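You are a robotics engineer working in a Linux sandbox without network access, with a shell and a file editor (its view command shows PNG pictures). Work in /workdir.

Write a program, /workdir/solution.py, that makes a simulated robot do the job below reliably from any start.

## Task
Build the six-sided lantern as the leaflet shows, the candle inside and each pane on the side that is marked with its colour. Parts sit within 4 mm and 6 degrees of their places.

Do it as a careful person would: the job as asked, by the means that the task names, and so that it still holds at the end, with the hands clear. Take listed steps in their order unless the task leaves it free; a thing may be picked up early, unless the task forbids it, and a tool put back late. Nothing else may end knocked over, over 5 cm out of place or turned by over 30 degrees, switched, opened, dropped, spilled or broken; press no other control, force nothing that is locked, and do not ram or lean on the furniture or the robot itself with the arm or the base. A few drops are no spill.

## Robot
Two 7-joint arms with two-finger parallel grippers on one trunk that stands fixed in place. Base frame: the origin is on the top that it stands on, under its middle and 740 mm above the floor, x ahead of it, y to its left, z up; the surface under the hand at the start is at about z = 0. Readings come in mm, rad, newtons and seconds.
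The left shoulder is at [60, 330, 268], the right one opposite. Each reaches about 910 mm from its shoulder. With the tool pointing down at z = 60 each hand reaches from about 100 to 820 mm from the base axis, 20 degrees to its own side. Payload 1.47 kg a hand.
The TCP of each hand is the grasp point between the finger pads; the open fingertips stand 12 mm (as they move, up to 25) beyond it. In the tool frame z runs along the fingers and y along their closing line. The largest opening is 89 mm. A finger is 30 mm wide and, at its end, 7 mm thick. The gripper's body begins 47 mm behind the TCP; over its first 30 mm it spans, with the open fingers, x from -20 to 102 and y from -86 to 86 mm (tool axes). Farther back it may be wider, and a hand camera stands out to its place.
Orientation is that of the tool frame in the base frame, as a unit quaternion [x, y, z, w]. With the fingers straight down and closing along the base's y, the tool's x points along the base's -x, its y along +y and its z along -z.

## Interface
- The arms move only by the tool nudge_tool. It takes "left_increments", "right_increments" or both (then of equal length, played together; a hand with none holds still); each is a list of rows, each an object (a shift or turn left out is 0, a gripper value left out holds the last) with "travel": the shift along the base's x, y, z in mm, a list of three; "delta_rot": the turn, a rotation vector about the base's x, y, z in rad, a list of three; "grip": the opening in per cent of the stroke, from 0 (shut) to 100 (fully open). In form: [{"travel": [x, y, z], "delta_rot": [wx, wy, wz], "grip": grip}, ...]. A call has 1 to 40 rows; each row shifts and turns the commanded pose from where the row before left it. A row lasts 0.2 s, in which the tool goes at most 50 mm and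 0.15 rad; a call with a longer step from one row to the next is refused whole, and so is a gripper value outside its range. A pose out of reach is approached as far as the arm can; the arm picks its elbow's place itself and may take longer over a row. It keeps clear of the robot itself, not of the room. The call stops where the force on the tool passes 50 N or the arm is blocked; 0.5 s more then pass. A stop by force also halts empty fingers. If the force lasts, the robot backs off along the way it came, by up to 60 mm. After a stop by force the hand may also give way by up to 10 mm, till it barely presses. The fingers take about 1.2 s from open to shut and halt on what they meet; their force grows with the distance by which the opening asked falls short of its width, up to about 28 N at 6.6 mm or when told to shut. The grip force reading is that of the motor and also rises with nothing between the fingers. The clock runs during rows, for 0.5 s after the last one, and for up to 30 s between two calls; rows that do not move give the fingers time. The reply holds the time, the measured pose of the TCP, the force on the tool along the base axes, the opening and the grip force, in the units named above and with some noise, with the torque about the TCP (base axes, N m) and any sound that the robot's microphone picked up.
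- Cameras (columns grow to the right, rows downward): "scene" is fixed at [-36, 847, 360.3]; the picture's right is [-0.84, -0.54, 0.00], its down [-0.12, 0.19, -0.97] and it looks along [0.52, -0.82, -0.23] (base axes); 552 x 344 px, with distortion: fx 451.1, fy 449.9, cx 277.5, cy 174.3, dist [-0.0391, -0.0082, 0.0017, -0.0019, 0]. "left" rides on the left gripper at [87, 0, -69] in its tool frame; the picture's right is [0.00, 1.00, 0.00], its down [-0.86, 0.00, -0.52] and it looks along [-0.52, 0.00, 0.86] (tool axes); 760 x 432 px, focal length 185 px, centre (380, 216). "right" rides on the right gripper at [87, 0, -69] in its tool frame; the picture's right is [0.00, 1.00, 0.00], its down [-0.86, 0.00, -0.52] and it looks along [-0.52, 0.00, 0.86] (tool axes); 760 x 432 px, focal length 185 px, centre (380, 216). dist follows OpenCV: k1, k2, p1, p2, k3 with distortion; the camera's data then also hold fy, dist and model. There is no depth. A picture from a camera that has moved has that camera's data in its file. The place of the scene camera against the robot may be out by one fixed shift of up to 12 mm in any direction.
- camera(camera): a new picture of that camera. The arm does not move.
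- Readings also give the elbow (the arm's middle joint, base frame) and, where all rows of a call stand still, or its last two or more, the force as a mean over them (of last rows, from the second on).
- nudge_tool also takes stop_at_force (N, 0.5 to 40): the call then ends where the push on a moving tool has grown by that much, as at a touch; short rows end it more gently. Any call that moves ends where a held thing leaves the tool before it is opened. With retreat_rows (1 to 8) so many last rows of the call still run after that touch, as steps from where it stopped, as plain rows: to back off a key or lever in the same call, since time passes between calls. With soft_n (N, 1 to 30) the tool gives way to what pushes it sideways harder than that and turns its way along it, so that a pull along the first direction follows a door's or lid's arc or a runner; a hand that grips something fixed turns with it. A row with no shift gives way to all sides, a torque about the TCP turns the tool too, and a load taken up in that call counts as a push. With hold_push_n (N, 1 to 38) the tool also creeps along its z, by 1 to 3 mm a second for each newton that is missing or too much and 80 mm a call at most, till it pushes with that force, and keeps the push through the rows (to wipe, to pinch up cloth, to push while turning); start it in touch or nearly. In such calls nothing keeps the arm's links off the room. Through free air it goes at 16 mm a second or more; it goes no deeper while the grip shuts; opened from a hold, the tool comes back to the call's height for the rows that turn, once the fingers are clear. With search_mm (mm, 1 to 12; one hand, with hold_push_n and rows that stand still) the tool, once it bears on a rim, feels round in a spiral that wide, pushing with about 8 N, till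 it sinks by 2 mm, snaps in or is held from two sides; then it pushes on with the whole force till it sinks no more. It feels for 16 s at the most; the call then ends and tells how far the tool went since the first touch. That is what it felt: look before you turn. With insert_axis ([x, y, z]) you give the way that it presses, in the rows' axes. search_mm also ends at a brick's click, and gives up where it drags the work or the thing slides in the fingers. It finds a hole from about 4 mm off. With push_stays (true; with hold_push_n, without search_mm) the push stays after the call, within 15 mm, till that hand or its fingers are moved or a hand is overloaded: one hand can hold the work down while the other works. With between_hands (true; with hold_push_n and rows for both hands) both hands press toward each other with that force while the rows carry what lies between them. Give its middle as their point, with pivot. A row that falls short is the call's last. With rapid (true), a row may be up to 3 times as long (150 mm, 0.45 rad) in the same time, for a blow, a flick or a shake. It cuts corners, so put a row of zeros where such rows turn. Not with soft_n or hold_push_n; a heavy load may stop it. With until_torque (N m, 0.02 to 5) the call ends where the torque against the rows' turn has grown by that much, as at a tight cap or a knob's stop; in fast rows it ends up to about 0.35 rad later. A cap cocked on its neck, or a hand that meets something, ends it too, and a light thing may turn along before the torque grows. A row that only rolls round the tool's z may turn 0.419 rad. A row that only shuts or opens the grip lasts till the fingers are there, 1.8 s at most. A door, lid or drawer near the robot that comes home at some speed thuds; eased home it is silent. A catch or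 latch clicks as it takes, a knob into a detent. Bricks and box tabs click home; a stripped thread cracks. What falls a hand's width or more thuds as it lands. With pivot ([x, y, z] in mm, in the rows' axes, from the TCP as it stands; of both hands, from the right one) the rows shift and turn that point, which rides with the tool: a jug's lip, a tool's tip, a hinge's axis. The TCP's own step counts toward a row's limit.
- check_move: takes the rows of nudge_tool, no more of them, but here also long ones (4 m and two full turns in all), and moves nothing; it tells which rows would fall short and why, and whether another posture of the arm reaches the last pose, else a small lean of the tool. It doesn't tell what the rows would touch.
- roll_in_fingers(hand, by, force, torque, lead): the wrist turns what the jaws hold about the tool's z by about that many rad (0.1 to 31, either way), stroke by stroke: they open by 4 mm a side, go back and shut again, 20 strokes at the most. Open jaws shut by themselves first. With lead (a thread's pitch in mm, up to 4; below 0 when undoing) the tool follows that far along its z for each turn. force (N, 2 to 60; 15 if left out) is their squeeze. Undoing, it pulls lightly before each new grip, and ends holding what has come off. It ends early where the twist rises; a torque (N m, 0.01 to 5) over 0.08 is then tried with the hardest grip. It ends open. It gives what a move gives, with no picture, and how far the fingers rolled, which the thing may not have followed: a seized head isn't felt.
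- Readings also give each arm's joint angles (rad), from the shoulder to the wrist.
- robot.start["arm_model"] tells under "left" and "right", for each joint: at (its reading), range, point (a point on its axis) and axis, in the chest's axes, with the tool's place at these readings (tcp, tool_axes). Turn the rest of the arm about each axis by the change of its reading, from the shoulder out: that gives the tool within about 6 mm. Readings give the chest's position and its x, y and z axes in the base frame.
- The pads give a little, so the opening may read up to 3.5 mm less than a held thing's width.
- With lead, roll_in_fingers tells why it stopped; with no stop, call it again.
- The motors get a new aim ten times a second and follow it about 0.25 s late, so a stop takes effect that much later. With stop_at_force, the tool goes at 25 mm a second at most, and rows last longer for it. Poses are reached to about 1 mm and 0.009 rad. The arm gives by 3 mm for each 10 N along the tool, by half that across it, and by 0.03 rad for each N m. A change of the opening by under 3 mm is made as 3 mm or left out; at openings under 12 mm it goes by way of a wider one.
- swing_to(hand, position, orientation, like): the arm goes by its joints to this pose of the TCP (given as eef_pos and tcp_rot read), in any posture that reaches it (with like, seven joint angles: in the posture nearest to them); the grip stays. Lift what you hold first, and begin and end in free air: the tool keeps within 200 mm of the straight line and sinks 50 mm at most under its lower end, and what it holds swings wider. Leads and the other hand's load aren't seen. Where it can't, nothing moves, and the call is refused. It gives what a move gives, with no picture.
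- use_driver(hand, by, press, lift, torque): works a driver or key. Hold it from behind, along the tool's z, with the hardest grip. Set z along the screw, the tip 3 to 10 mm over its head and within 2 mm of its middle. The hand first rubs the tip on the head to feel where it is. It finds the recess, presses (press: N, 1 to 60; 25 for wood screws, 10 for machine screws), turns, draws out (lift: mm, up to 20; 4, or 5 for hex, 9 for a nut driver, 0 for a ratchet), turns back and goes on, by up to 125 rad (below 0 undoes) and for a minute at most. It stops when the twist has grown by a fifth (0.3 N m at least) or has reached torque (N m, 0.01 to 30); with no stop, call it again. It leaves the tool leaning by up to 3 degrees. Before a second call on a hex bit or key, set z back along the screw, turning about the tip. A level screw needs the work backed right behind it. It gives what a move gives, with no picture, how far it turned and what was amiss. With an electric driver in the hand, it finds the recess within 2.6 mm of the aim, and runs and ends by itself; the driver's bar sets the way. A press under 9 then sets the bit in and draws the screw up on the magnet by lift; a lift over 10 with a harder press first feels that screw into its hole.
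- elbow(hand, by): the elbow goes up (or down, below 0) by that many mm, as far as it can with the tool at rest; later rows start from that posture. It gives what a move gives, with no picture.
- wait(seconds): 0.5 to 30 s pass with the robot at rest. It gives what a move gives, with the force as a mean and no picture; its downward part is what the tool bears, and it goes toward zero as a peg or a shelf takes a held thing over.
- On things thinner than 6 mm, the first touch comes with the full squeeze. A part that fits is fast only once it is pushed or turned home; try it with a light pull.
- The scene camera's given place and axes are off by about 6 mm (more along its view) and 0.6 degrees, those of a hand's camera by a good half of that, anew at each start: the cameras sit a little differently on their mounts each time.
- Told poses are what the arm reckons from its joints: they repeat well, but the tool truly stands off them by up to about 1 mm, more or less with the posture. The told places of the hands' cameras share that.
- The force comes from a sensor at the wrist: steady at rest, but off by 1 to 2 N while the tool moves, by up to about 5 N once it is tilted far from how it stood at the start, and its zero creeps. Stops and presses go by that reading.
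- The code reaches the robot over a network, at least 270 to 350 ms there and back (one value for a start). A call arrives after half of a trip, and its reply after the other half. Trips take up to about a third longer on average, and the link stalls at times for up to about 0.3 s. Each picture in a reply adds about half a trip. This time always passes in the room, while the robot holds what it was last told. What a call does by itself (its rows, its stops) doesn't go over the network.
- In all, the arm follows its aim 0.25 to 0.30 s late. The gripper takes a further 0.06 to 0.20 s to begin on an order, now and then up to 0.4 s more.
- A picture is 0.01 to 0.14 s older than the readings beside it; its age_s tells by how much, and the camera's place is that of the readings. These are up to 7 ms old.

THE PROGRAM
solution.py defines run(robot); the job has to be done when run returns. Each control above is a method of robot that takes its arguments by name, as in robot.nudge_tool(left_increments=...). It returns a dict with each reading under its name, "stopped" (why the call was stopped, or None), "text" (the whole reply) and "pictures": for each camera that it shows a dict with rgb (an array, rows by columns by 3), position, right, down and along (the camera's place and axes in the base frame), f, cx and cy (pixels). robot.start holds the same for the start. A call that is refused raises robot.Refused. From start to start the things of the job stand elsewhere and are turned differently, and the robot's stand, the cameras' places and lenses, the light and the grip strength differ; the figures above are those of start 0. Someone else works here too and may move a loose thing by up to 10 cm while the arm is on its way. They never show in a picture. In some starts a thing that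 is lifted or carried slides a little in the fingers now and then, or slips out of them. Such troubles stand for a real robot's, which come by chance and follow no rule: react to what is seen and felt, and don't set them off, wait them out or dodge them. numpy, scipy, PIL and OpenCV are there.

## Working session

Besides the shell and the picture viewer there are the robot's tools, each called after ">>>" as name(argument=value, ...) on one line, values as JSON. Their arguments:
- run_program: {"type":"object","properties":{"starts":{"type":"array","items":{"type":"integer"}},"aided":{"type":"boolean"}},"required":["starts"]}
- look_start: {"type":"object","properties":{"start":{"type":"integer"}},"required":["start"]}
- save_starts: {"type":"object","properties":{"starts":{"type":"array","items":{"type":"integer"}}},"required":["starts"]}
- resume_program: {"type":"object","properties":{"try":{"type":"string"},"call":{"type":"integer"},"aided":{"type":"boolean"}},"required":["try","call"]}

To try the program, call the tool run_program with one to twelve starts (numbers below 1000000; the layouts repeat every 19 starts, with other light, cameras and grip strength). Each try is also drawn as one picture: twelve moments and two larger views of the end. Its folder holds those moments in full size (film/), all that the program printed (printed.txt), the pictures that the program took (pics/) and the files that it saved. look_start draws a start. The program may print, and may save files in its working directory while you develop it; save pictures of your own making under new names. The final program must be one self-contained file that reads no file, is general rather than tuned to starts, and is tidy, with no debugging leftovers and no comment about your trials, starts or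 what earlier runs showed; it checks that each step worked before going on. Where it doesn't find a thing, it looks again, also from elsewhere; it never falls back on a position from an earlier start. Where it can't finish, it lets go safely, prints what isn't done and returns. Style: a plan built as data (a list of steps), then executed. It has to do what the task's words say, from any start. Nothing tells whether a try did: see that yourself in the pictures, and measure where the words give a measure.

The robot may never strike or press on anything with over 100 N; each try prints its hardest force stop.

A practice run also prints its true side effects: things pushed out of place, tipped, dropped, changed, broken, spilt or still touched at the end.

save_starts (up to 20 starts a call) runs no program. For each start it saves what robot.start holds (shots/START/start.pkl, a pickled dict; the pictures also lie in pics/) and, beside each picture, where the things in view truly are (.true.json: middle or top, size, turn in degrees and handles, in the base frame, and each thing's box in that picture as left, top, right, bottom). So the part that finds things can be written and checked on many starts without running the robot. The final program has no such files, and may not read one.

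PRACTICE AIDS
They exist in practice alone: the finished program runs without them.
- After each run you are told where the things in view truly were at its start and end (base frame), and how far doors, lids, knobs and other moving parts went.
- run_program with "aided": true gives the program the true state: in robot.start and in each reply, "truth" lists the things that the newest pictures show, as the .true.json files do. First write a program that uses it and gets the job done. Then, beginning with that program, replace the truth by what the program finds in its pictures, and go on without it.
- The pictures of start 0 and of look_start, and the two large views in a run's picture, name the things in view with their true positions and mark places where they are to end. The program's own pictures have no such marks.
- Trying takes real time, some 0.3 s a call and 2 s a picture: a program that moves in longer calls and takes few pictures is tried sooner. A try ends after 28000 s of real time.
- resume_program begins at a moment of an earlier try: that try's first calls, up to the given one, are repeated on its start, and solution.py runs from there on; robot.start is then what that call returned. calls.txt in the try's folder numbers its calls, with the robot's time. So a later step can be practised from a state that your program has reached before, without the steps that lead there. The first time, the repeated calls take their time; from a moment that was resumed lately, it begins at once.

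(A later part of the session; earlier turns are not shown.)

>>> run_program(starts=[127,1000,1002,1005,1007,1008,1009,1011], aided=true)

```text
start 127: the program ran to its end; ended at 281 s after 119 calls; force stops 0; side effects: none; picture: runs/065_start127/film.png
truly, at the start (base frame, mm): lantern plinth middle [367.0, 56.0, 11.0], turned 112.0 degrees; lantern post middle [108.0, 210.0, 70.0], turned -77.0 degrees; lantern post middle [121.0, 157.0, 70.0], turned -77.0 degrees; lantern post middle [133.0, 103.0, 70.0], turned -77.0 degrees; lantern post middle [166.0, 224.0, 70.0], turned -77.0 degrees; lantern post middle [179.0, 171.0, 70.0], turned -77.0 degrees; lantern post middle [192.0, 117.0, 70.0], turned -77.0 degrees; orange pane middle [317.0, -120.0, 62.0], turned -100.0 degrees; green pane middle [371.0, -130.0, 62.0], turned -100.0 degrees; blue pane middle [302.0, -203.0, 62.0], turned -100.0 degrees; orange pane middle [410.0, -223.0, 62.0], turned -100.0 degrees; green pane middle [422.0, -139.0, 62.0], turned -100.0 degrees; blue pane middle [356.0, -213.0, 62.0], turned -100.0 degrees; flameless votive middle [215.0, -73.0, 34.0], turned 22.0 degrees; lantern roof middle [448.0, 380.0, 51.0], turned -110.0 degrees; leaflet middle [589.0, -16.0, 133.0], turned -87.0 degrees
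truly, at the end (base frame, mm): lantern plinth middle [367.0, 57.0, 11.0], turned 112.0 degrees; lantern post middle [108.0, 210.0, 70.0], turned -77.0 degrees; lantern post middle [121.0, 157.0, 70.0], turned -77.0 degrees; lantern post middle [133.0, 103.0, 70.0], turned -77.0 degrees; lantern post middle [166.0, 224.0, 70.0], turned -77.0 degrees; lantern post middle [179.0, 171.0, 70.0], turned -77.0 degrees; lantern post middle [192.0, 117.0, 70.0], turned -77.0 degrees; orange pane middle [317.0, -120.0, 62.0], turned -100.0 degrees; green pane middle [371.0, -130.0, 62.0], turned -100.0 degrees; blue pane middle [302.0, -203.0, 62.0], turned -100.0 degrees; orange pane middle [410.0, -223.0, 62.0], turned -100.0 degrees; green pane middle [422.0, -139.0, 62.0], turned -100.0 degrees; blue pane middle [356.0, -213.0, 62.0], turned -100.0 degrees; flameless votive middle [367.0, 57.0, 42.0], turned -38.0 degrees; lantern roof middle [448.0, 380.0, 51.0], turned -110.0 degrees; pane holder middle [362.0, -171.0, 12.0], turned -100.0 degrees
[46] SOUND ['heard: thud']
[47] candle: INJECTED DROP u 0.52
[63] FOUND ('table', '[ 170. -124.   18.] err [-3.8 -1.5 -0.6] lean 85.7/90 yaw -115/-120') 
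[65] WAY pass right cost 300 lean 4
[77] REPOSTURE right travel<pass_over<fetch
[87] TWO SIDES candle s0.43 [-1.9  2.  -0.6  1.3  3.  -0. ] [421.  44. 282.] err [-1.   0.4  0.5] lean 3.1/3 yaw -62/74
[89] WAY seat left cost 0 lean 3
[119] The lantern is built.
time 281.2 cpu 45

start 1000: the program ran to its end; ended at 912 s after 417 calls; force stops 3, the hardest at 56 N; side effects: none; picture: runs/065_start1000/film.png
truly, at the start (base frame, mm): lantern plinth middle [347.0, 21.0, 11.0], turned -101.0 degrees; lantern post middle [222.0, 305.0, 70.0], turned -73.0 degrees; lantern post middle [239.0, 252.0, 70.0], turned -73.0 degrees; lantern post middle [255.0, 200.0, 70.0], turned -73.0 degrees; lantern post middle [280.0, 322.0, 70.0], turned -73.0 degrees; lantern post middle [296.0, 270.0, 70.0], turned -73.0 degrees; lantern post middle [312.0, 217.0, 70.0], turned -73.0 degrees; orange pane middle [265.0, -172.0, 62.0], turned -81.0 degrees; green pane middle [319.0, -163.0, 62.0], turned -81.0 degrees; blue pane middle [278.0, -255.0, 62.0], turned -81.0 degrees; orange pane middle [387.0, -237.0, 62.0], turned -81.0 degrees; green pane middle [369.0, -155.0, 62.0], turned -81.0 degrees; blue pane middle [332.0, -246.0, 62.0], turned -81.0 degrees; flameless votive middle [200.0, 47.0, 34.0], turned -19.0 degrees; lantern roof middle [592.0, 288.0, 51.0], turned -41.0 degrees; pane holder middle [324.0, -205.0, 12.0], turned -81.0 degrees
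truly, at the end (base frame, mm): lantern plinth middle [347.0, 21.0, 11.0], turned -101.0 degrees; lantern post middle [222.0, 305.0, 70.0], turned -73.0 degrees; lantern post middle [239.0, 252.0, 70.0], turned -73.0 degrees; lantern post middle [255.0, 200.0, 70.0], turned -73.0 degrees; lantern post middle [280.0, 322.0, 70.0], turned -73.0 degrees; lantern post middle [296.0, 270.0, 70.0], turned -73.0 degrees; lantern post middle [312.0, 217.0, 70.0], turned -73.0 degrees; orange pane middle [270.0, -178.0, 62.0], turned -77.0 degrees; green pane middle [331.0, -164.0, 62.0], turned -77.0 degrees; blue pane middle [293.0, -259.0, 62.0], turned -77.0 degrees; orange pane middle [402.0, -233.0, 62.0], turned -77.0 degrees; green pane middle [377.0, -153.0, 62.0], turned -77.0 degrees; blue pane middle [350.0, -245.0, 62.0], turned -77.0 degrees; flameless votive middle [346.0, 22.0, 42.0], turned 64.0 degrees; lantern roof middle [592.0, 288.0, 51.0], turned -41.0 degrees; pane holder middle [337.0, -205.0, 12.0], turned -77.0 degrees
m would meet the robot's body; short by 12.0 mm and 0.0 rad; no clear posture reaches the last pose from he
[245] CHECK left hand would fall short: row 2, 3, 4, 5, 6, 7, 8 (row 2: the arm would meet the other arm; short by 197.0 mm and 0.0 rad; no clear posture reaches the last pose from h
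[247] CHECK left hand would fall short: row 2, 3, 4, 5, 6, 7, 8 (row 2: the arm would meet the robot's body; short by 9.0 mm and 0.0 rad; no clear posture reaches the last pose from 
[249] CHECK left hand would fall short: row 2, 3, 4, 5, 6, 7, 8 (row 2: the arm would meet the other arm; short by 105.0 mm and 0.0 rad; no clear posture reaches the last pose from h
[251] CHECK left hand would fall short: row 3, 4, 5, 6, 7, 8 (row 3: the arm would meet the robot's body; short by 4.0 mm and 0.0 rad; no clear posture reaches the last pose from her
[253] CHECK left hand would fall short: row 2, 3, 4, 5, 6, 7, 8 (row 2: the arm would meet the other arm; short by 109.0 mm and 0.0 rad; no clear posture reaches the last pose from h
[255] CHECK left hand would fall short: row 2, 3, 4, 5, 6, 7, 8 (row 2: the arm would meet the other arm; short by 212.0 mm and 0.0 rad; no clear posture reaches the last pose from h
[255] NO WAY shoves
[258] WAY move right cost 662 lean 35
[271] stopped follow<travel<lay_down<free_hands<look_for stopped in row 17 (right hand): the force on the tool passed its limit [332.2, -258.8, 143.0]
[272] stopped follow<travel<lay_down<free_hands<look_for stopped in row 3 (right hand): the force on the tool passed its limit  [339.0, -256.2, 142.1]
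[274] REPOSTURE right travel<lay_down<free_hands<look_for
[275] stopped follow<travel<lay_down<free_hands<look_for stopped in row 12 (right hand): the force on the tool passed its limit [315.3, -156.4, 141.4]
[293] FOUND ('table', '[ 283. -100.   19.] err [ 0.8  0.1 -0.1] lean 90.0/90 yaw -92/88') 
[295] SHOVE right [322. -86.  50.] [ 202. -119.   50.]
[315] FOUND ('table', '[ 186. -143.   19.] err [ 1.2  1.5 -0. ] lean 90.0/90 yaw 113/113') 
[317] WAY move right cost 622 lean 0
[327] stopped follow<glide<rise<take<fetch stopped in row 14 (right hand): the held thing left the tool; the comm [195.1, -139.1, 248.1]
[327] SOUND ['heard: thud']
[327] candle: the right arm did not get there (stopped in row 14 (right hand): the held thing left the tool; the commanded pose is now the measured one)
[337] FOUND ('candle', '[ 162. -155.   34.] err [0.4 1.1 0. ] lean 0.0/0 yaw 0/45') 
[365] The lantern is built.
time 911.4 cpu 203

start 1002: the program ran to its end; ended at 272 s after 117 calls; force stops 0; side effects: none; picture: runs/065_start1002/film.png
truly, at the start (base frame, mm): lantern plinth middle [260.0, -1.0, 11.0], turned 85.0 degrees; lantern post middle [280.0, 283.0, 70.0], turned -112.0 degrees; lantern post middle [259.0, 232.0, 70.0], turned -112.0 degrees; lantern post middle [239.0, 181.0, 70.0], turned -112.0 degrees; lantern post middle [336.0, 260.0, 70.0], turned -112.0 degrees; lantern post middle [315.0, 209.0, 70.0], turned -112.0 degrees; lantern post middle [294.0, 158.0, 70.0], turned -112.0 degrees; orange pane middle [279.0, -224.0, 62.0], turned -68.0 degrees; green pane middle [331.0, -203.0, 62.0], turned -68.0 degrees; blue pane middle [310.0, -302.0, 62.0], turned -68.0 degrees; orange pane middle [413.0, -261.0, 62.0],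 turned -68.0 degrees; green pane middle [378.0, -184.0, 62.0], turned -68.0 degrees; blue pane middle [362.0, -281.0, 62.0], turned -68.0 degrees; flameless votive middle [427.0, -94.0, 34.0], turned 175.0 degrees; lantern roof middle [532.0, 325.0, 51.0], turned 134.0 degrees; pane holder middle [344.0, -243.0, 12.0], turned -68.0 degrees
truly, at the end (base frame, mm): lantern plinth middle [260.0, -1.0, 11.0], turned 85.0 degrees; lantern post middle [280.0, 283.0, 70.0], turned -112.0 degrees; lantern post middle [259.0, 232.0, 70.0], turned -112.0 degrees; lantern post middle [239.0, 181.0, 70.0], turned -112.0 degrees; lantern post middle [336.0, 260.0, 70.0], turned -112.0 degrees; lantern post middle [315.0, 209.0, 70.0], turned -112.0 degrees; lantern post middle [294.0, 158.0, 70.0], turned -112.0 degrees; orange pane middle [279.0, -224.0, 62.0], turned -68.0 degrees; green pane middle [331.0, -203.0, 62.0], turned -68.0 degrees; blue pane middle [310.0, -302.0, 62.0], turned -68.0 degrees; orange pane middle [413.0, -261.0, 62.0], turned -68.0 degrees; green pane middle [378.0, -184.0, 62.0], turned -68.0 degrees; blue pane middle [362.0, -281.0, 62.0], turned -68.0 degrees; flameless votive middle [260.0, -1.0, 42.0], turned -17.0 degrees; lantern roof middle [532.0, 325.0, 51.0], turned 134.0 degrees; pane holder middle [344.0, -243.0, 12.0], turned -68.0 degrees
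[48] SOUND ['heard: thud']
[49] candle: INJECTED DROP u 0.41
[64] FOUND ('table', '[370. -51.  20.] err [1.2 1.  1.2] lean 83.9/90 yaw -131/-126') 
[66] WAY pass right cost 300 lean 6
[86] TWO SIDES candle s0.43 [-0.5 -1.2  0.8 -3.2  2.6  0. ] [419.  44. 284.] err [ 0.3 -0.5  1.9] lean 4.0/4 yaw -143/133
[88] WAY seat left cost 0 lean 4
[117] The lantern is built.
time 271.7 cpu 42

start 1005: the program ran to its end; ended at 355 s after 143 calls; force stops 0; side effects: none; picture: runs/065_start1005/film.png
truly, at the start (base frame, mm): lantern plinth middle [366.0, 42.0, 11.0], turned -26.0 degrees; lantern post middle [257.0, 358.0, 70.0], turned -103.0 degrees; lantern post middle [245.0, 304.0, 70.0], turned -103.0 degrees; lantern post middle [232.0, 251.0, 70.0], turned -103.0 degrees; lantern post middle [316.0, 344.0, 70.0], turned -103.0 degrees; lantern post middle [303.0, 290.0, 70.0], turned -103.0 degrees; lantern post middle [291.0, 237.0, 70.0], turned -103.0 degrees; orange pane middle [354.0, -127.0, 62.0], turned -93.0 degrees; green pane middle [408.0, -129.0, 62.0], turned -93.0 degrees; blue pane middle [350.0, -211.0, 62.0], turned -93.0 degrees; orange pane middle [460.0, -216.0, 62.0], turned -93.0 degrees; green pane middle [460.0, -132.0, 62.0], turned -93.0 degrees; blue pane middle [405.0, -213.0, 62.0], turned -93.0 degrees; flameless votive middle [221.0, 164.0, 34.0], turned -90.0 degrees; lantern roof middle [493.0, 341.0, 51.0], turned -30.0 degrees; pane holder middle [405.0, -171.0, 12.0], turned -93.0 degrees
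truly, at the end (base frame, mm): lantern plinth middle [366.0, 42.0, 11.0], turned -26.0 degrees; lantern post middle [257.0, 358.0, 70.0], turned -103.0 degrees; lantern post middle [245.0, 304.0, 70.0], turned -103.0 degrees; lantern post middle [232.0, 251.0, 70.0], turned -103.0 degrees; lantern post middle [316.0, 344.0, 70.0], turned -103.0 degrees; lantern post middle [303.0, 290.0, 70.0], turned -103.0 degrees; lantern post middle [291.0, 237.0, 70.0], turned -103.0 degrees; orange pane middle [354.0, -127.0, 62.0], turned -93.0 degrees; green pane middle [408.0, -129.0, 62.0], turned -93.0 degrees; blue pane middle [350.0, -211.0, 62.0], turned -93.0 degrees; orange pane middle [460.0, -216.0, 62.0], turned -93.0 degrees; green pane middle [460.0, -132.0, 62.0], turned -93.0 degrees; blue pane middle [405.0, -213.0, 62.0], turned -93.0 degrees; flameless votive middle [367.0, 42.0, 42.0], turned 29.0 degrees; lantern roof middle [493.0, 341.0, 51.0], turned -30.0 degrees; pane holder middle [405.0, -171.0, 12.0], turned -93.0 degrees
[43] SOUND ['heard: thud']
[44] candle: INJECTED DROP u 0.50
[59] FOUND ('table', '[314. 130.  22.] err [0.4 1.5 3.4] lean 84.3/90 yaw 154/-31') 
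[62] WAY move left cost 734 lean 30
[90] FOUND ('table', '[403. 177.  19.] err [-0.6 -0.6  0.2] lean 85.8/90 yaw -177/-175') 
[92] WAY pass left cost 300 lean 4
[113] TWO SIDES candle s0.42 [ 0.8  0.9 -0.6  3.  -0.3  0. ] [418. -45. 283.] err [-0.1  1.1  0.6] lean 2.7/2 yaw -161/-121
[115] WAY seat right cost 0 lean 3
[143] The lantern is built.
time 354.4 cpu 64

start 1007: the program ran to its end; ended at 203 s after 89 calls; force stops 0; side effects: none; picture: runs/065_start1007/film.png
truly, at the start (base frame, mm): lantern plinth middle [448.0, 65.0, 11.0], turned -6.0 degrees; lantern post middle [193.0, 278.0, 70.0], turned -59.0 degrees; lantern post middle [222.0, 231.0, 70.0], turned -59.0 degrees; lantern post middle [250.0, 184.0, 70.0], turned -59.0 degrees; lantern post middle [245.0, 310.0, 70.0], turned -59.0 degrees; lantern post middle [273.0, 262.0, 70.0], turned -59.0 degrees; lantern post middle [302.0, 215.0, 70.0], turned -59.0 degrees; orange pane middle [415.0, -73.0, 62.0], turned -103.0 degrees; green pane middle [469.0, -86.0, 62.0], turned -103.0 degrees; blue pane middle [396.0, -155.0, 62.0], turned -103.0 degrees; orange pane middle [503.0, -180.0, 62.0], turned -103.0 degrees; green pane middle [518.0, -98.0, 62.0], turned -103.0 degrees; blue pane middle [449.0, -168.0, 62.0], turned -103.0 degrees; flameless votive middle [222.0, 70.0, 34.0], turned -107.0 degrees; lantern roof middle [539.0, 352.0, 51.0], turned 161.0 degrees; pane holder middle [457.0, -126.0, 12.0], turned -103.0 degrees
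truly, at the end (base frame, mm): lantern plinth middle [448.0, 65.0, 11.0], turned -6.0 degrees; lantern post middle [193.0, 278.0, 70.0], turned -59.0 degrees; lantern post middle [222.0, 231.0, 70.0], turned -59.0 degrees; lantern post middle [250.0, 184.0, 70.0], turned -59.0 degrees; lantern post middle [245.0, 310.0, 70.0], turned -59.0 degrees; lantern post middle [273.0, 262.0, 70.0], turned -59.0 degrees; lantern post middle [302.0, 215.0, 70.0], turned -59.0 degrees; orange pane middle [415.0, -73.0, 62.0], turned -103.0 degrees; green pane middle [469.0, -86.0, 62.0], turned -103.0 degrees; blue pane middle [396.0, -155.0, 62.0], turned -103.0 degrees; orange pane middle [503.0, -180.0, 62.0], turned -103.0 degrees; green pane middle [518.0, -98.0, 62.0], turned -103.0 degrees; blue pane middle [449.0, -168.0, 62.0], turned -103.0 degrees; flameless votive middle [449.0, 64.0, 42.0], turned -75.0 degrees; lantern roof middle [539.0, 352.0, 51.0], turned 161.0 degrees; post holder middle [247.0, 247.0, 11.0], turned -59.0 degrees
[41] SOUND ['heard: thud']
[42] candle: INJECTED DROP u 0.87
[57] FOUND ('table', '[398.  52.  57.] err [-0.1 -0.7  1. ] lean 0.0/0 yaw -20/-104') 
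[60] WAY seat left cost 0 lean 0
[84] NOT SITTING candle
[89] The lantern is built.
time 202.8 cpu 33

start 1008: the program ran to its end; ended at 263 s after 112 calls; force stops 0; side effects: none; picture: runs/065_start1008/film.png
truly, at the start (base frame, mm): lantern plinth middle [226.0, 97.0, 11.0], turned 67.0 degrees; lantern post middle [212.0, 414.0, 70.0], turned -92.0 degrees; lantern post middle [210.0, 359.0, 70.0], turned -92.0 degrees; lantern post middle [208.0, 304.0, 70.0], turned -92.0 degrees; lantern post middle [272.0, 411.0, 70.0], turned -92.0 degrees; lantern post middle [270.0, 356.0, 70.0], turned -92.0 degrees; lantern post middle [268.0, 301.0, 70.0], turned -92.0 degrees; orange pane middle [314.0, -153.0, 62.0], turned -62.0 degrees; green pane middle [363.0, -127.0, 62.0], turned -62.0 degrees; blue pane middle [353.0, -227.0, 62.0], turned -62.0 degrees; orange pane middle [450.0, -176.0, 62.0], turned -62.0 degrees; green pane middle [408.0, -103.0, 62.0], turned -62.0 degrees; blue pane middle [402.0, -202.0, 62.0], turned -62.0 degrees; flameless votive middle [359.0, 79.0, 34.0], turned -90.0 degrees; lantern roof middle [427.0, 453.0, 51.0], turned 74.0 degrees; leaflet middle [597.0, -19.0, 133.0], turned -90.0 degrees
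truly, at the end (base frame, mm): lantern plinth middle [226.0, 97.0, 11.0], turned 67.0 degrees; lantern post middle [212.0, 414.0, 70.0], turned -92.0 degrees; lantern post middle [210.0, 359.0, 70.0], turned -92.0 degrees; lantern post middle [208.0, 304.0, 70.0], turned -92.0 degrees; lantern post middle [272.0, 411.0, 70.0], turned -92.0 degrees; lantern post middle [270.0, 356.0, 70.0], turned -92.0 degrees; lantern post middle [268.0, 301.0, 70.0], turned -92.0 degrees; orange pane middle [314.0, -153.0, 62.0], turned -62.0 degrees; green pane middle [363.0, -127.0, 62.0], turned -62.0 degrees; blue pane middle [353.0, -227.0, 62.0], turned -62.0 degrees; orange pane middle [450.0, -176.0, 62.0], turned -62.0 degrees; green pane middle [408.0, -103.0, 62.0], turned -62.0 degrees; blue pane middle [402.0, -202.0, 62.0], turned -62.0 degrees; flameless votive middle [226.0, 97.0, 42.0], turned 157.0 degrees; lantern roof middle [427.0, 453.0, 51.0], turned 74.0 degrees; pane holder middle [381.0, -165.0, 12.0], turned -62.0 degrees
[41] SOUND ['heard: thud']
[42] candle: INJECTED DROP u 0.49
[57] FOUND ('table', '[253.  74.  44.] err [-0.8  0.3  2.9] lean 83.4/90 yaw 90/-86') 
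[60] WAY pass left cost 300 lean 7
[80] TWO SIDES candle s0.38 [-2.6  1.7 -0.2  2.7  2.  -0. ] [421. -46. 282.] err [-0.1 -1.2 -0.6] lean 3.2/3 yaw 141/-24
[82] WAY seat right cost 0 lean 3
[112] The lantern is built.
time 263.1 cpu 40

start 1009: the program ran to its end; ended at 654 s after 256 calls; force stops 0; side effects: none; picture: runs/065_start1009/film.png
truly, at the start (base frame, mm): lantern plinth middle [276.0, 156.0, 11.0], turned 23.0 degrees; lantern post middle [235.0, 421.0, 70.0], turned -90.0 degrees; lantern post middle [235.0, 366.0, 70.0], turned -90.0 degrees; lantern post middle [234.0, 311.0, 70.0], turned -90.0 degrees; lantern post middle [295.0, 421.0, 70.0], turned -90.0 degrees; lantern post middle [295.0, 366.0, 70.0], turned -90.0 degrees; lantern post middle [294.0, 311.0, 70.0], turned -90.0 degrees; orange pane middle [238.0, -1.0, 62.0], turned -100.0 degrees; green pane middle [293.0, -10.0, 62.0], turned -100.0 degrees; blue pane middle [224.0, -84.0, 62.0], turned -100.0 degrees; orange pane middle [333.0, -102.0, 62.0], turned -100.0 degrees; green pane middle [343.0, -19.0, 62.0], turned -100.0 degrees; blue pane middle [279.0, -93.0, 62.0], turned -100.0 degrees; flameless votive middle [419.0, 41.0, 34.0], turned 80.0 degrees; lantern roof middle [476.0, 462.0, 51.0], turned 178.0 degrees; leaflet middle [629.0, 100.0, 133.0], turned -90.0 degrees
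truly, at the end (base frame, mm): lantern plinth middle [276.0, 156.0, 11.0], turned 23.0 degrees; lantern post middle [235.0, 421.0, 70.0], turned -90.0 degrees; lantern post middle [235.0, 366.0, 70.0], turned -90.0 degrees; lantern post middle [234.0, 311.0, 70.0], turned -90.0 degrees; lantern post middle [295.0, 421.0, 70.0], turned -90.0 degrees; lantern post middle [295.0, 366.0, 70.0], turned -90.0 degrees; lantern post middle [294.0, 311.0, 70.0], turned -90.0 degrees; orange pane middle [239.0, -1.0, 62.0], turned -100.0 degrees; green pane middle [293.0, -10.0, 62.0], turned -100.0 degrees; blue pane middle [225.0, -84.0, 62.0], turned -100.0 degrees; orange pane middle [333.0, -102.0, 62.0], turned -100.0 degrees; green pane middle [343.0, -19.0, 62.0], turned -100.0 degrees; blue pane middle [279.0, -93.0, 62.0], turned -100.0 degrees; flameless votive middle [276.0, 156.0, 42.0], turned -55.0 degrees; lantern roof middle [476.0, 462.0, 51.0], turned 178.0 degrees; post holder middle [265.0, 366.0, 11.0], turned -90.0 degrees
[43] SOUND ['heard: thud']
[44] candle: INJECTED DROP u 0.42
[59] FOUND ('table', '[243.  63.  19.] err [-0.5 -0.1  0.4] lean 85.9/90 yaw -109/-109') 
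[61] WAY move right cost 774 lean 38
[68] candle: the fingers did not get hold of it
[83] FOUND ('table', '[242.  63.  22.] err [-0.5  0.3  3.1] lean 82.6/90 yaw -104/-109') 
[85] WAY move right cost 774 lean 47
[92] candle: the fingers did not get hold of it
[107] FOUND ('table', '[242.  63.  22.] err [-0.6  0.3  2.9] lean 82.5/90 yaw -104/-109') 
[109] SHOVE right [284.  80.  50.] [197.  57.  50.]
[130] FOUND ('table', '[169.  49.  19.] err [-0.3  0.7 -0.1] lean 90.0/90 yaw 96/-84') 
[132] WAY pass right cost 300 lean 0
[144] stopped swing<travel<pass_over<fetch stopped (right hand): the arm was blocked (forearm on something outsid [213.9, 20.1, 304.3]
[144] LEANT swing<travel<pass_over<fetch
[144] candle: the right arm did not get there (stopped (right hand): the arm was blocked (forearm on something outside); the commanded pose is now the measured one)
[146] REPOSTURE right travel<lay_down<free_hands<look_for
[165] FOUND ('table', '[376.  71.  21.] err [-0.3  0.2  2.1] lean 86.0/90 yaw -6/-10') 
[168] WAY move left cost 600 lean 4
[196] FOUND ('table', '[303. 545.  20.] err [-0.6  0.4  0.6] lean 87.3/90 yaw -168/10') 
[198] WAY pass left cost 300 lean 3
[211] REPOSTURE left travel<pass_over<fetch
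[221] TWO SIDES candle s0.46 [-0.5  0.6 -2.9 -0.4 -0.2  0. ] [419. -46. 281.] err [-1.5  0.5  1.1] lean 0.7/0 yaw 32/135
[223] WAY seat right cost 0 lean 1
[256] The lantern is built.
time 654.1 cpu 133

start 1011: the program ran to its end; ended at 428 s after 176 calls; force stops 0; side effects: none; picture: runs/065_start1011/film.png
truly, at the start (base frame, mm): lantern plinth middle [349.0, 17.0, 11.0], turned 174.0 degrees; lantern post middle [285.0, 320.0, 70.0], turned -90.0 degrees; lantern post middle [285.0, 265.0, 70.0], turned -90.0 degrees; lantern post middle [285.0, 210.0, 70.0], turned -90.0 degrees; lantern post middle [345.0, 320.0, 70.0], turned -90.0 degrees; lantern post middle [345.0, 265.0, 70.0], turned -90.0 degrees; lantern post middle [345.0, 210.0, 70.0], turned -90.0 degrees; orange pane middle [221.0, -142.0, 62.0], turned -101.0 degrees; green pane middle [275.0, -153.0, 62.0], turned -101.0 degrees; blue pane middle [205.0, -224.0, 62.0], turned -101.0 degrees; orange pane middle [313.0, -246.0, 62.0], turned -101.0 degrees; green pane middle [326.0, -163.0, 62.0], turned -101.0 degrees; blue pane middle [259.0, -235.0, 62.0], turned -101.0 degrees; flameless votive middle [202.0, 139.0, 34.0], turned -78.0 degrees; lantern roof middle [450.0, 224.0, 51.0], turned -92.0 degrees; post holder middle [315.0, 265.0, 11.0], turned -90.0 degrees
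truly, at the end (base frame, mm): lantern plinth middle [349.0, 17.0, 11.0], turned 174.0 degrees; lantern post middle [285.0, 320.0, 70.0], turned -90.0 degrees; lantern post middle [285.0, 265.0, 70.0], turned -90.0 degrees; lantern post middle [285.0, 210.0, 70.0], turned -90.0 degrees; lantern post middle [345.0, 320.0, 70.0], turned -90.0 degrees; lantern post middle [345.0, 265.0, 70.0], turned -90.0 degrees; lantern post middle [345.0, 210.0, 70.0], turned -90.0 degrees; orange pane middle [218.0, -141.0, 62.0], turned -101.0 degrees; green pane middle [275.0, -153.0, 62.0], turned -101.0 degrees; blue pane middle [205.0, -224.0, 62.0], turned -101.0 degrees; orange pane middle [313.0, -246.0, 62.0], turned -101.0 degrees; green pane middle [326.0, -163.0, 62.0], turned -101.0 degrees; blue pane middle [259.0, -235.0, 62.0], turned -101.0 degrees; flameless votive middle [349.0, 17.0, 42.0], turned -72.0 degrees; lantern roof middle [450.0, 224.0, 51.0], turned -92.0 degrees; post holder middle [315.0, 265.0, 11.0], turned -90.0 degrees
[42] SOUND ['heard: thud']
[43] candle: INJECTED DROP u 0.54
[58] FOUND ('table', '[267. -89.  25.] err [-0.2 -1.4  0.6] lean 80.6/81 yaw 179/-166') 
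[60] WAY move right cost 600 lean 18
[88] FOUND ('table', '[286. -77.  19.] err [ 1.3 -1.9 -0.1] lean 90.0/90 yaw -130/-130') 
[90] WAY move right cost 734 lean 20
[121] FOUND ('table', '[ 381. -325.   19.] err [ 0.8  0.2 -0.1] lean 90.0/90 yaw 175/-5') 
[123] WAY pass right cost 300 lean 0
[143] TWO SIDES candle s0.40 [-0.1  0.5 -0.1  1.3  1.6 -0. ] [419.  46. 283.] err [ 0.1 -1.1  1.7] lean 2.2/1 yaw -144/45
[145] WAY seat left cost 0 lean 2
[176] The lantern is built.
time 428.3 cpu 83
```

```bash
cd /workdir && cat src/e_hands.py
```

```text
# ---------------------------------------------------------------- moving

TOOL_DOWN = np.diag([-1.0, 1.0, -1.0, 1.0])
STROKE = 89.0
TRAVEL_HEIGHT = 280.0
MEETING = np.array([420.0, 0.0, 250.0])         # where the hands show and pass things to each other
LEAFLET_FOOT = 480.0        # the leaflet stands at least this far ahead, and leans back from there
TRUNK_ROOM = 150.0          # the least distance of an elbow from the trunk's axis
ELBOW_ROOM = 130.0          # what stands beside the robot is unknown, so the elbows stay this close or as they began
EXTRA_ROOMS = {0: 0, 60: 200, 300: 1500}        # how much farther out they may go if need be, and the cost of that


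class Trouble(Exception):
    """A step did not go as planned."""


class NoWay(Trouble):
    """As things stand, a move cannot even be begun."""


def tool_at(spot, heading, z=None):
    """The tool pointing down at this spot, its camera looking along the heading."""
    return place(spot[0], spot[1], spot[2] if z is None else z, heading) @ TOOL_DOWN


def nodded(angle):
    """Turns the tool about the line along which its fingers close, lifting its camera."""
    return twist([0, 0, 0, 0, angle, 0])


def heading_of(tool):
    _, _, z, w = Rotation.from_matrix((tool @ TOOL_DOWN)[:3, :3]).as_quat()
    return np.degrees(2 * np.arctan2(z, w))


def raised(at, by):
    return place(z=by) @ at


def at_height(at, z):
    return raised(at, z - at[2, 3])


def blend(a, b, share):
    turn = Rotation.from_matrix(b[:3, :3] @ a[:3, :3].T).as_rotvec()
    return frame(Rotation.from_rotvec(turn * share).as_matrix() @ a[:3, :3], a[:3, 3] + (b[:3, 3] - a[:3, 3]) * share)


def straight(a, b, step=40.0, turn=7.0):
    change = untwist(inverse(a) @ b)
    count = int(max(1, np.ceil(np.linalg.norm(change[:3]) / step), np.ceil(np.linalg.norm(change[3:]) / turn)))
    return [blend(a, b, (k + 1) / count) for k in range(count)]


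def through(corners, **pace):
    return [at for a, b in zip(corners, corners[1:]) for at in straight(a, b, **pace)]


def drawn_back(at):
    return place(min(0.0, LEAFLET_FOOT - at[0, 3])) @ at


def way_out(at, height):
    """The corners of a path from a place up to that height, and back till the hand's load is clear of the leaflet."""
    over = at_height(at, max(at[2, 3], height))
    return [at, over, drawn_back(over)]


def rows_along(start, path):
    return [{"travel": (b[:3, 3] - a[:3, 3]).tolist(),
             "delta_rot": Rotation.from_matrix(b[:3, :3] @ a[:3, :3].T).as_rotvec().tolist()}
            for a, b in zip([start] + path, path)]


class Arm:
    """The links of one arm. Like the robot, it follows a path with the least turning of its joints."""

    def __init__(self, model, chest):
        self.zero, self.limits = np.array(model["at"]), np.array(model["range"])
        self.points = np.add(model["point"], chest)
        self.axes = model["axis"] / np.linalg.norm(model["axis"], axis=1, keepdims=True)
        tool_axes = Rotation.from_matrix(np.transpose(model["tool_axes"])).as_matrix()
        self.tool = frame(tool_axes, np.add(model["tcp"], chest))

    def links(self, joints):
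        """The tool's place, and a point on each joint's axis with that axis."""
        moved, points, axes = np.eye(4), [], []
        for point, axis, change in zip(self.points, self.axes, joints - self.zero):
            points.append(apply(moved, point))
            axes.append(moved[:3, :3] @ axis)
            turn = cv2.Rodrigues(axis * change)[0]
            moved = moved @ frame(turn, point - turn @ point)
        return moved @ self.tool, np.array(points), np.array(axes)

    def solve(self, joints, goal, slack=0.0):
        """The posture near this one that reaches the goal with the elbow up and elbow and wrist bent, or None."""
        for _ in range(30):
            tool, points, axes = self.links(joints)
            miss = np.r_[(goal[:3, 3] - tool[:3, 3]) / 1000, cv2.Rodrigues(goal[:3, :3] @ tool[:3, :3].T)[0].ravel()]
            if np.linalg.norm(miss) < 0.001:
                free = (joints > self.limits[:, 0] + 0.05) & (joints < self.limits[:, 1] - 0.05)
                easy = min(1.2 - abs(joints[1]), joints[3] - 0.7, joints[5] - 0.4) > -slack
                return joints if free.all() and easy and np.hypot(*points[3, :2]) > TRUNK_ROOM else None
            step = np.linalg.pinv(np.vstack([np.cross(axes, tool[:3, 3] - points).T / 1000, axes.T])) @ miss
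            joints = joints + step / max(1, abs(step).max() / 0.2)
        return None

    def sticks_out(self, joints):
        """How far the elbow's housing stands out sideways past the shoulder."""
        _, points, axes = self.links(joints)
        outward, hub = np.sign(points[0, 1]), points[3] - 115 * axes[3]
        rim = outward * hub[1] + 45 * np.hypot(axes[3, 0], axes[3, 2])
        return max(rim, outward * points[2, 1] + 60) - abs(points[0, 1])

    def follows(self, joints, path, room, slack=0.0):
        """Whether the arm gets along the path from this posture with that much room for its elbow."""
        for goal in path:
            joints = self.solve(joints, goal, slack)
            if joints is None or self.sticks_out(joints) > room:
                return False
        return True


class Hand:
    """One arm with its gripper and camera. Its places are those that its camera reckons with."""

    def __init__(self, robot, name, readings):
        self.robot, self.name, self.readings = robot, name, readings
        self.side = 1 if name == "left" else -1
        self.arm = Arm(robot.start["arm_model"][name], robot.start["chest position"])
        self.shoulder = self.arm.points[0, :2]
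        self.mount = np.eye(4)
        self.offset = np.zeros(3)
        self.part = self.grasp = None                       # the part in the fingers, and how it was picked up
        self.known = self.seemed = self.held = None         # its place in the tool frame: see hold and has_slid
        self.elbow_room = max(ELBOW_ROOM, self.arm.sticks_out(np.array(self.read("joint angles"))))

    def read(self, what):
        return self.readings[f"{self.name}_{what}"]

    @property
    def at(self):
        return frame(Rotation.from_quat(self.read("tcp_rot")).as_matrix(), self.offset + self.read("eef_pos"))

    def aside(self, by=330):
        return tool_at([430, self.side * by, 330], 180)

    def level(self, back):
        """The tool pointing across to the other hand's side, that far back from where it would pass a part."""
        return tool_at(MEETING + [0, self.side * (back - 40), 0], self.side * 90) @ nodded(90)

    def polar(self, at):
        x, y = at[:2, 3] - self.shoulder
        return np.hypot(x, y), np.degrees(np.arctan2(y, x))

    def wrist(self, at):
        """The wrist's turn from the middle of its range, where the camera looks back at the shoulder."""
        return wrap(heading_of(at) - self.polar(at)[1] - 180)

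    def looking_at(self, at, wrist, z):
        """The tool over a place with the wrist turned by that much, so that its camera has a good view of it."""
        heading = self.polar(at)[1] + 180 - self.side * wrist
        return tool_at(at[:3, 3] + 30 * place(yaw=heading)[:3, 0], heading, z)

    def arc(self, a, b, step=40.0, turn=7.5):
        """A path round the shoulder on which the wrist does not pass its stop."""
        ends = np.array([[*self.polar(at), at[2, 3], self.wrist(at)] for at in (a, b)])
        leans = [inverse(tool_at(at[:3, 3], heading_of(at))) @ at for at in (a, b)]
        radius, azimuth, z, wrist = ends[1] - ends[0]
        length = np.linalg.norm([radius, np.radians(azimuth) * ends[:, 0].max(), z])
        angle = np.hypot(azimuth + wrist, np.linalg.norm(untwist(inverse(leans[0]) @ leans[1])[3:]))
        count = int(max(1, np.ceil(length / step), np.ceil(angle / turn)))
        path = []
        for share in (np.arange(count) + 1) / count:
            radius, azimuth, z, wrist = ends[0] + (ends[1] - ends[0]) * share
            spot = np.r_[self.shoulder + radius * place(yaw=azimuth)[:2, 0], z]
            path.append(tool_at(spot, azimuth + wrist + 180) @ blend(*leans, share))
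        return path

    def route(self, a, b, **pace):
        """The path between two places: up if need be, across at a safe height and short of the leaflet, and down."""
        up, down = way_out(a, TRAVEL_HEIGHT), way_out(b, TRAVEL_HEIGHT)[::-1]
        across = [drawn_back(at) for at in self.arc(up[-1], down[0], **pace)]
        return through(up, **pace) + across + through(down, **pace)

    def posture(self, path, extra_room=0):
        """Joint angles at the path's beginning from which the arm can follow it with its elbow tucked in, or None."""
        azimuth, wrist = np.radians([self.polar(path[0])[1], self.wrist(path[0])])
        for swivel in (0, 0.4, -0.4, 0.8, -0.8, 1.2, -1.2, 1.6, -1.6):
            seed = np.array([-self.side * azimuth + swivel, 0, -swivel, 1.9, 0, 1.25, self.side * wrist])
            joints = self.arm.solve(seed, path[0])
            if joints is not None and self.arm.follows(joints, path, self.elbow_room + extra_room):
                return joints
        return None

    def swing(self, path, joints=None):
        """Brings the hand up, and over to the high place where a path begins, in a posture that suits that path."""
        goal = path[0]
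        for extra_room in EXTRA_ROOMS:
            joints = self.posture(path, extra_room) if joints is None else joints
        if joints is None:
            raise Trouble(f"the {self.name} arm does not reach there")
        self.rise()
        try:
            reply = self.robot.swing_to(hand=self.name, position=goal[:3, 3].tolist(), like=joints.tolist(),
                                        orientation=Rotation.from_matrix(goal[:3, :3]).as_quat().tolist())
        except self.robot.Refused as refusal:
            raise Trouble(f"the {self.name} arm cannot swing there ({refusal})")
        self.readings.update(reply)
        if reply["stopped"]:
            raise Trouble(f"the {self.name} arm did not get there ({reply['stopped']})")

    def send(self, rows, opening=None, **options):
        """Plays the rows, and returns why they were stopped, if they were."""
        if opening is not None:
            rows = [dict(row, grip=float(np.clip(100 * opening / STROKE, 0, 100))) for row in rows]
        for first in range(0, len(rows), 40):
            reply = self.robot.nudge_tool(**{f"{self.name}_increments": rows[first:first + 40]}, **options)
            self.readings.update(reply)
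            if reply["stopped"]:
                return reply["stopped"]
        return None

    def follow(self, path, opening=None):
        stopped = self.send(rows_along(self.at, path) + [{"travel": [0, 0, 0]}] * 2, opening)
        miss = untwist(inverse(path[-1]) @ self.at)
        if stopped or np.linalg.norm(miss[:3]) > 15 or np.linalg.norm(miss[3:]) > 4:
            raise Trouble(f"the {self.name} arm did not get there ({stopped or 'out of reach'})")

    def manages(self, path, extra_room):
        """Whether the arm gets along the path as it stands, which may be a little beyond what was planned."""
        return self.arm.follows(np.array(self.read("joint angles")), path, self.elbow_room + extra_room + 15, 0.12)

    def travel(self, goal):
        """Goes to the goal by a safe way, changing the arm's posture if that keeps the elbow tucked in."""
        path = self.arc(self.at, goal, 25) if gap(self.at, goal) < 25 else self.route(self.at, goal)
        up, down = way_out(self.at, TRAVEL_HEIGHT + 50), way_out(goal, TRAVEL_HEIGHT + 50)[::-1]
        for extra_room in EXTRA_ROOMS:
            if self.manages(path, extra_room):
                return self.follow(path)
            joints = self.posture(down[:1] + through(down), extra_room)
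            if joints is not None:
                self.follow(through(up, step=25))
                self.swing(down, joints)
                return self.follow(through(down, step=25))
        raise Trouble(f"the {self.name} arm cannot get there with this grip")

    def rise(self, step=40.0):
        if self.at[2, 3] < TRAVEL_HEIGHT - 10:
            self.glide(at_height(self.at, TRAVEL_HEIGHT), step=step)

    def glide(self, goal, opening=None, step=25.0):
        self.follow(straight(self.at, goal, step), opening)

    def settle(self, goal, within=0.3):
        """Comes to the goal as closely as the joints allow."""
        for attempt in range(5):
            miss = untwist(inverse(self.at) @ goal)
            if np.linalg.norm(miss[:2]) < within + 0.04 * attempt and abs(miss[2]) < 1 and abs(miss[3:]).max() < 0.35:
                return
            self.glide(goal, step=12)
        if np.linalg.norm(self.at[:3, 3] - goal[:3, 3]) > 3:
            raise Trouble(f"the {self.name} arm is held back")

    def shift(self, by, step, opening=None, **options):
        """A straight move from the commanded place, which leaves a sideways press as it is."""
        count = int(max(1, np.ceil(np.linalg.norm(by) / step)))
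        return self.send([{"travel": (np.array(by, float) / count).tolist()}] * count, opening, **options)

    def feel(self, by, step, force, **options):
        """Shifts by that much or till it touches, and tells whether it touched."""
        return self.shift(by, step, stop_at_force=force, **options) is not None

    def feel_down(self, by, step, force, **options):
        return by > 0.2 and self.feel([0, 0, -by], step, force, **options)

    def lower(self, goal, guarded):
        """Comes down to the goal, feeling its way over the last stretch; tells whether it got there untouched."""
        self.glide(raised(goal, np.clip(self.at[2, 3] - goal[2, 3], 0, guarded)))
        return not self.feel_down(self.at[2, 3] - goal[2, 3], 5, 5)

    def push_home(self, goal, depth):
        """Pushes the part down into a seat that deep, yielding sideways at its mouth.

        Returns how far it stays short of the goal, or None if it meets nothing.
        """
        def short():
            return self.at[2, 3] - goal[2, 3]
        touched = (self.feel_down(short() - max(depth - 20, -7), 1.5, 10, soft_n=1)
                   or self.feel_down(short() - 8, 4, 8) or self.feel_down(short() + 7, 1.5, 8))
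        return short() if touched else None

    def withdraw(self):
        """Takes a level hand back from the meeting place and aside."""
        if lean_of(self.at) > 70:
            self.glide(self.level(130))
            path = self.arc(self.at, self.aside())
            if self.manages(path, 0):
                self.follow(path)
            else:
                self.swing(path[-1:])

    def can_follow(self, path):
        reply = self.robot.check_move(**{f"{self.name}_increments": rows_along(self.at, path)})
        return f"{self.name} hand would fall short" not in reply

    def grip(self, opening):
        self.send([{}], opening)

    def close_on(self, goal, out, grasp):
        """Feels its way in to a grip and closes, or else backs out. Across a part it first finds what that lies on."""
        growth, self.grasp = finger_length(grasp.width) - finger_length(grasp.opening), grasp
        touched = self.feel(goal[:3, 3] - self.at[:3, 3] - (growth + 5) * grasp.across * out, 5 - 2 * grasp.across, 5)
        if not touched or grasp.across and (self.at[:3, 3] - goal[:3, 3]) @ out < 4:
            if grasp.across:
                self.shift(growth * out, 3)
            else:
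                self.settle(goal)
            self.grip(0)
            if self.holds():
                return True
            self.grip(grasp.opening)
        self.shift(60 * out, 10)
        return False

    def holds(self):
        return abs(self.read("opening") - self.grasp.width) < min(4, self.grasp.width / 2)

    def let_go(self):
        self.part.left_at, self.part = self.at, None
        self.grip(self.grasp.opening)

    def look(self):
        view = View(self.robot.camera(camera=self.name)["pictures"][self.name], self.mount, self.read("opening"))
        self.offset = view.tool[:3, 3] - self.read("eef_pos")
        return view

    def hold(self, held, seemed=None):
        """Notes the part's place in the tool frame and, after an inspection, where the hand's own camera put it."""
        self.known = self.held = held
        self.seemed = seemed

    def has_slid(self, view, others):
        """Whether the part has moved in the fingers by more than their own camera can follow.

        That camera is a poor judge along the tool's x, so there it leaves alone what an inspection has shown.
        """
        if not self.holds():
            raise Trouble("it slipped out of the fingers")
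        seems, inspected = fit_in_hand(view, self.part, self.known, others), self.seemed is not None
        expected = [self.known, self.seemed] if inspected else [self.known]
        if seems is None or min(np.linalg.norm(seems[:3, 3] - at[:3, 3]) for at in expected) > 4:
            return True
        change = untwist(seems @ inverse(self.known))
        self.held = twist(change * [0, 1, 1, 1, 0, 1] if inspected else change) @ self.known
        return False
```

```bash
cd /workdir && grep -v CHECK runs/065_start1000/printed.txt | cut -c1-200; sed -n '256,280p' runs/065_start1000/calls.txt | cut -c1-260; echo; sed -n '132,150p' runs/065_start1009/calls.txt | cut -c1-400; cat trace.py show.py
```

```text
[45] SOUND ['heard: thud']
[46] candle: INJECTED DROP u 1.07
[61] FOUND ('table', '[ 136. -253.   19.] err [ 3.1  2.5 -0.1] lean 90.0/90 yaw -111/-109') 
[62] NO WAY ways
[71] SHOVE right [ 107. -223.   54.] [ 159. -253.   54.]
[87] FOUND ('table', '[ 173. -276.   28.] err [5.8 6.6 9.2] lean 85.0/90 yaw -131/-120') 
[89] WAY move right cost 611 lean 30
[91] candle: it is not where it was seen
[101] FOUND ('table', '[ 171. -279.   27.] err [4.2 3.7 7.6] lean 88.5/90 yaw 72/-120') 
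[123] SHOVE right [ 225. -328.   54.] [ 182. -286.   54.]
[138] FOUND ('table', '[ 141. -249.   29.] err [7.5 7.2 9.9] lean 88.9/90 yaw 57/-120') 
[140] WAY move right cost 611 lean 30
[142] candle: it is not where it was seen
[152] FOUND ('table', '[ 138. -253.   27.] err [4.6 2.7 7.7] lean 89.5/90 yaw 49/-120') 
[154] WAY pass right cost 372 lean 30
[156] candle: it is not where it was seen
[166] FOUND ('table', '[ 136. -254.   27.] err [3.4 2.1 7.8] lean 87.9/90 yaw 77/-120') 
[176] SHOVE right [  85. -219.   54.] [ 143. -235.   54.]
[195] FOUND ('table', '[ 161. -259.   28.] err [5.1 4.8 9.2] lean 88.4/90 yaw -129/-119') 
[197] WAY move right cost 622 lean 30
[199] candle: it is not where it was seen
[209] FOUND ('table', '[ 161. -261.   27.] err [4.6 3.3 8.4] lean 88.3/90 yaw 51/-119') 
[211] WAY move right cost 640 lean 35
[218] candle: the fingers did not get hold of it
[228] FOUND ('table', '[ 161. -261.   27.] err [4.6 2.5 7.9] lean 89.8/90 yaw 63/-119') 
[255] NO WAY shoves
[258] WAY move right cost 662 lean 35
[271] stopped follow<travel<lay_down<free_hands<look_for stopped in row 17 (right hand): the force on the tool passed its limit [332.2, -258.8, 143.0]
[272] stopped follow<travel<lay_down<free_hands<look_for stopped in row 3 (right hand): the force on the tool passed its limit  [339.0, -256.2, 142.1]
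[274] REPOSTURE right travel<lay_down<free_hands<look_for
[275] stopped follow<travel<lay_down<free_hands<look_for stopped in row 12 (right hand): the force on the tool passed its limit [315.3, -156.4, 141.4]
[293] FOUND ('table', '[ 283. -100.   19.] err [ 0.8  0.1 -0.1] lean 90.0/90 yaw -92/88') 
[295] SHOVE right [322. -86.  50.] [ 202. -119.   50.]
[315] FOUND ('table', '[ 186. -143.   19.] err [ 1.2  1.5 -0. ] lean 90.0/90 yaw 113/113') 
[317] WAY move right cost 622 lean 0
[327] stopped follow<glide<rise<take<fetch stopped in row 14 (right hand): the held thing left the tool; the comm [195.1, -139.1, 248.1]
[327] SOUND ['heard: thud']
[327] candle: the right arm did not get there (stopped in row 14 (right hand): the held thing left the tool; the commanded pose is now the measured one)
[337] FOUND ('candle', '[ 162. -155.   34.] err [0.4 1.1 0. ] lean 0.0/0 yaw 0/45') 
[365] The lantern is built.
time 911.4 cpu 203
256 639.2 s swing_to
257 642.3 s swing_to
258 642.6 s check_move
259 645.6 s nudge_tool
260 645.9 s camera
261 647.7 s nudge_tool
262 648.0 s camera
263 650.0 s nudge_tool
264 654.3 s nudge_tool
265 656.2 s nudge_tool
266 657.9 s nudge_tool
267 659.8 s nudge_tool
268 664.1 s nudge_tool
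269 666.7 s nudge_tool
270 668.8 s nudge_tool
271 673.2 s nudge_tool
272 674.6 s nudge_tool
273 677.7 s nudge_tool
274 682.8 s swing_to
275 686.3 s nudge_tool
276 691.0 s nudge_tool
277 692.8 s nudge_tool
278 694.3 s nudge_tool
279 698.4 s nudge_tool
280 700.0 s swing_to

132 337.8 s check_move
133 341.6 s nudge_tool
134 342.0 s camera
135 343.9 s nudge_tool
136 344.3 s camera
137 346.3 s nudge_tool
138 351.0 s nudge_tool
139 352.1 s nudge_tool
140 353.8 s nudge_tool
141 355.7 s nudge_tool
142 360.3 s nudge_tool
143 362.2 s nudge_tool
144 366.1 s swing_to
145 368.6 s nudge_tool
146 371.0 s swing_to
147 374.8 s nudge_tool
148 378.6 s nudge_tool
149 380.1 s nudge_tool
150 384.9 s nudge_tool
# where the hand was at each picture:  RUN START
exec(open('dev.py').read())
run,s=map(int,sys.argv[1:3]); out=[]
for f in sorted(glob.glob(f'runs/{run:03d}_start{s}/pics/*.json')):
    if 'scene' in f: continue
    j=json.load(open(f)); j['rgb']=np.zeros((1,1,3)); t=View(j,np.eye(4),20).tool
    out.append('%s%s %.0f,%.0f,%.0f'%(os.path.basename(f)[:3],os.path.basename(f)[4],*t[:3,3])+('L' if lean_of(t)>70 else ''))
print(' | '.join(out[14:]))
# RUN START N N N ... : tile the pictures
exec(open('dev.py').read())
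run,s=map(int,sys.argv[1:3]); ims=[]
for n in sys.argv[3:]:
    f=[f for f in glob.glob(f'runs/{run:03d}_start{s}/pics/{int(n):03d}_*.png') if 'scene' not in f][0]
    m=cv2.imread(f)[:,100:660].copy(); cv2.putText(m,os.path.basename(f),(3,20),0,0.7,(0,0,255),2); ims.append(m)
tile(ims,3)
```

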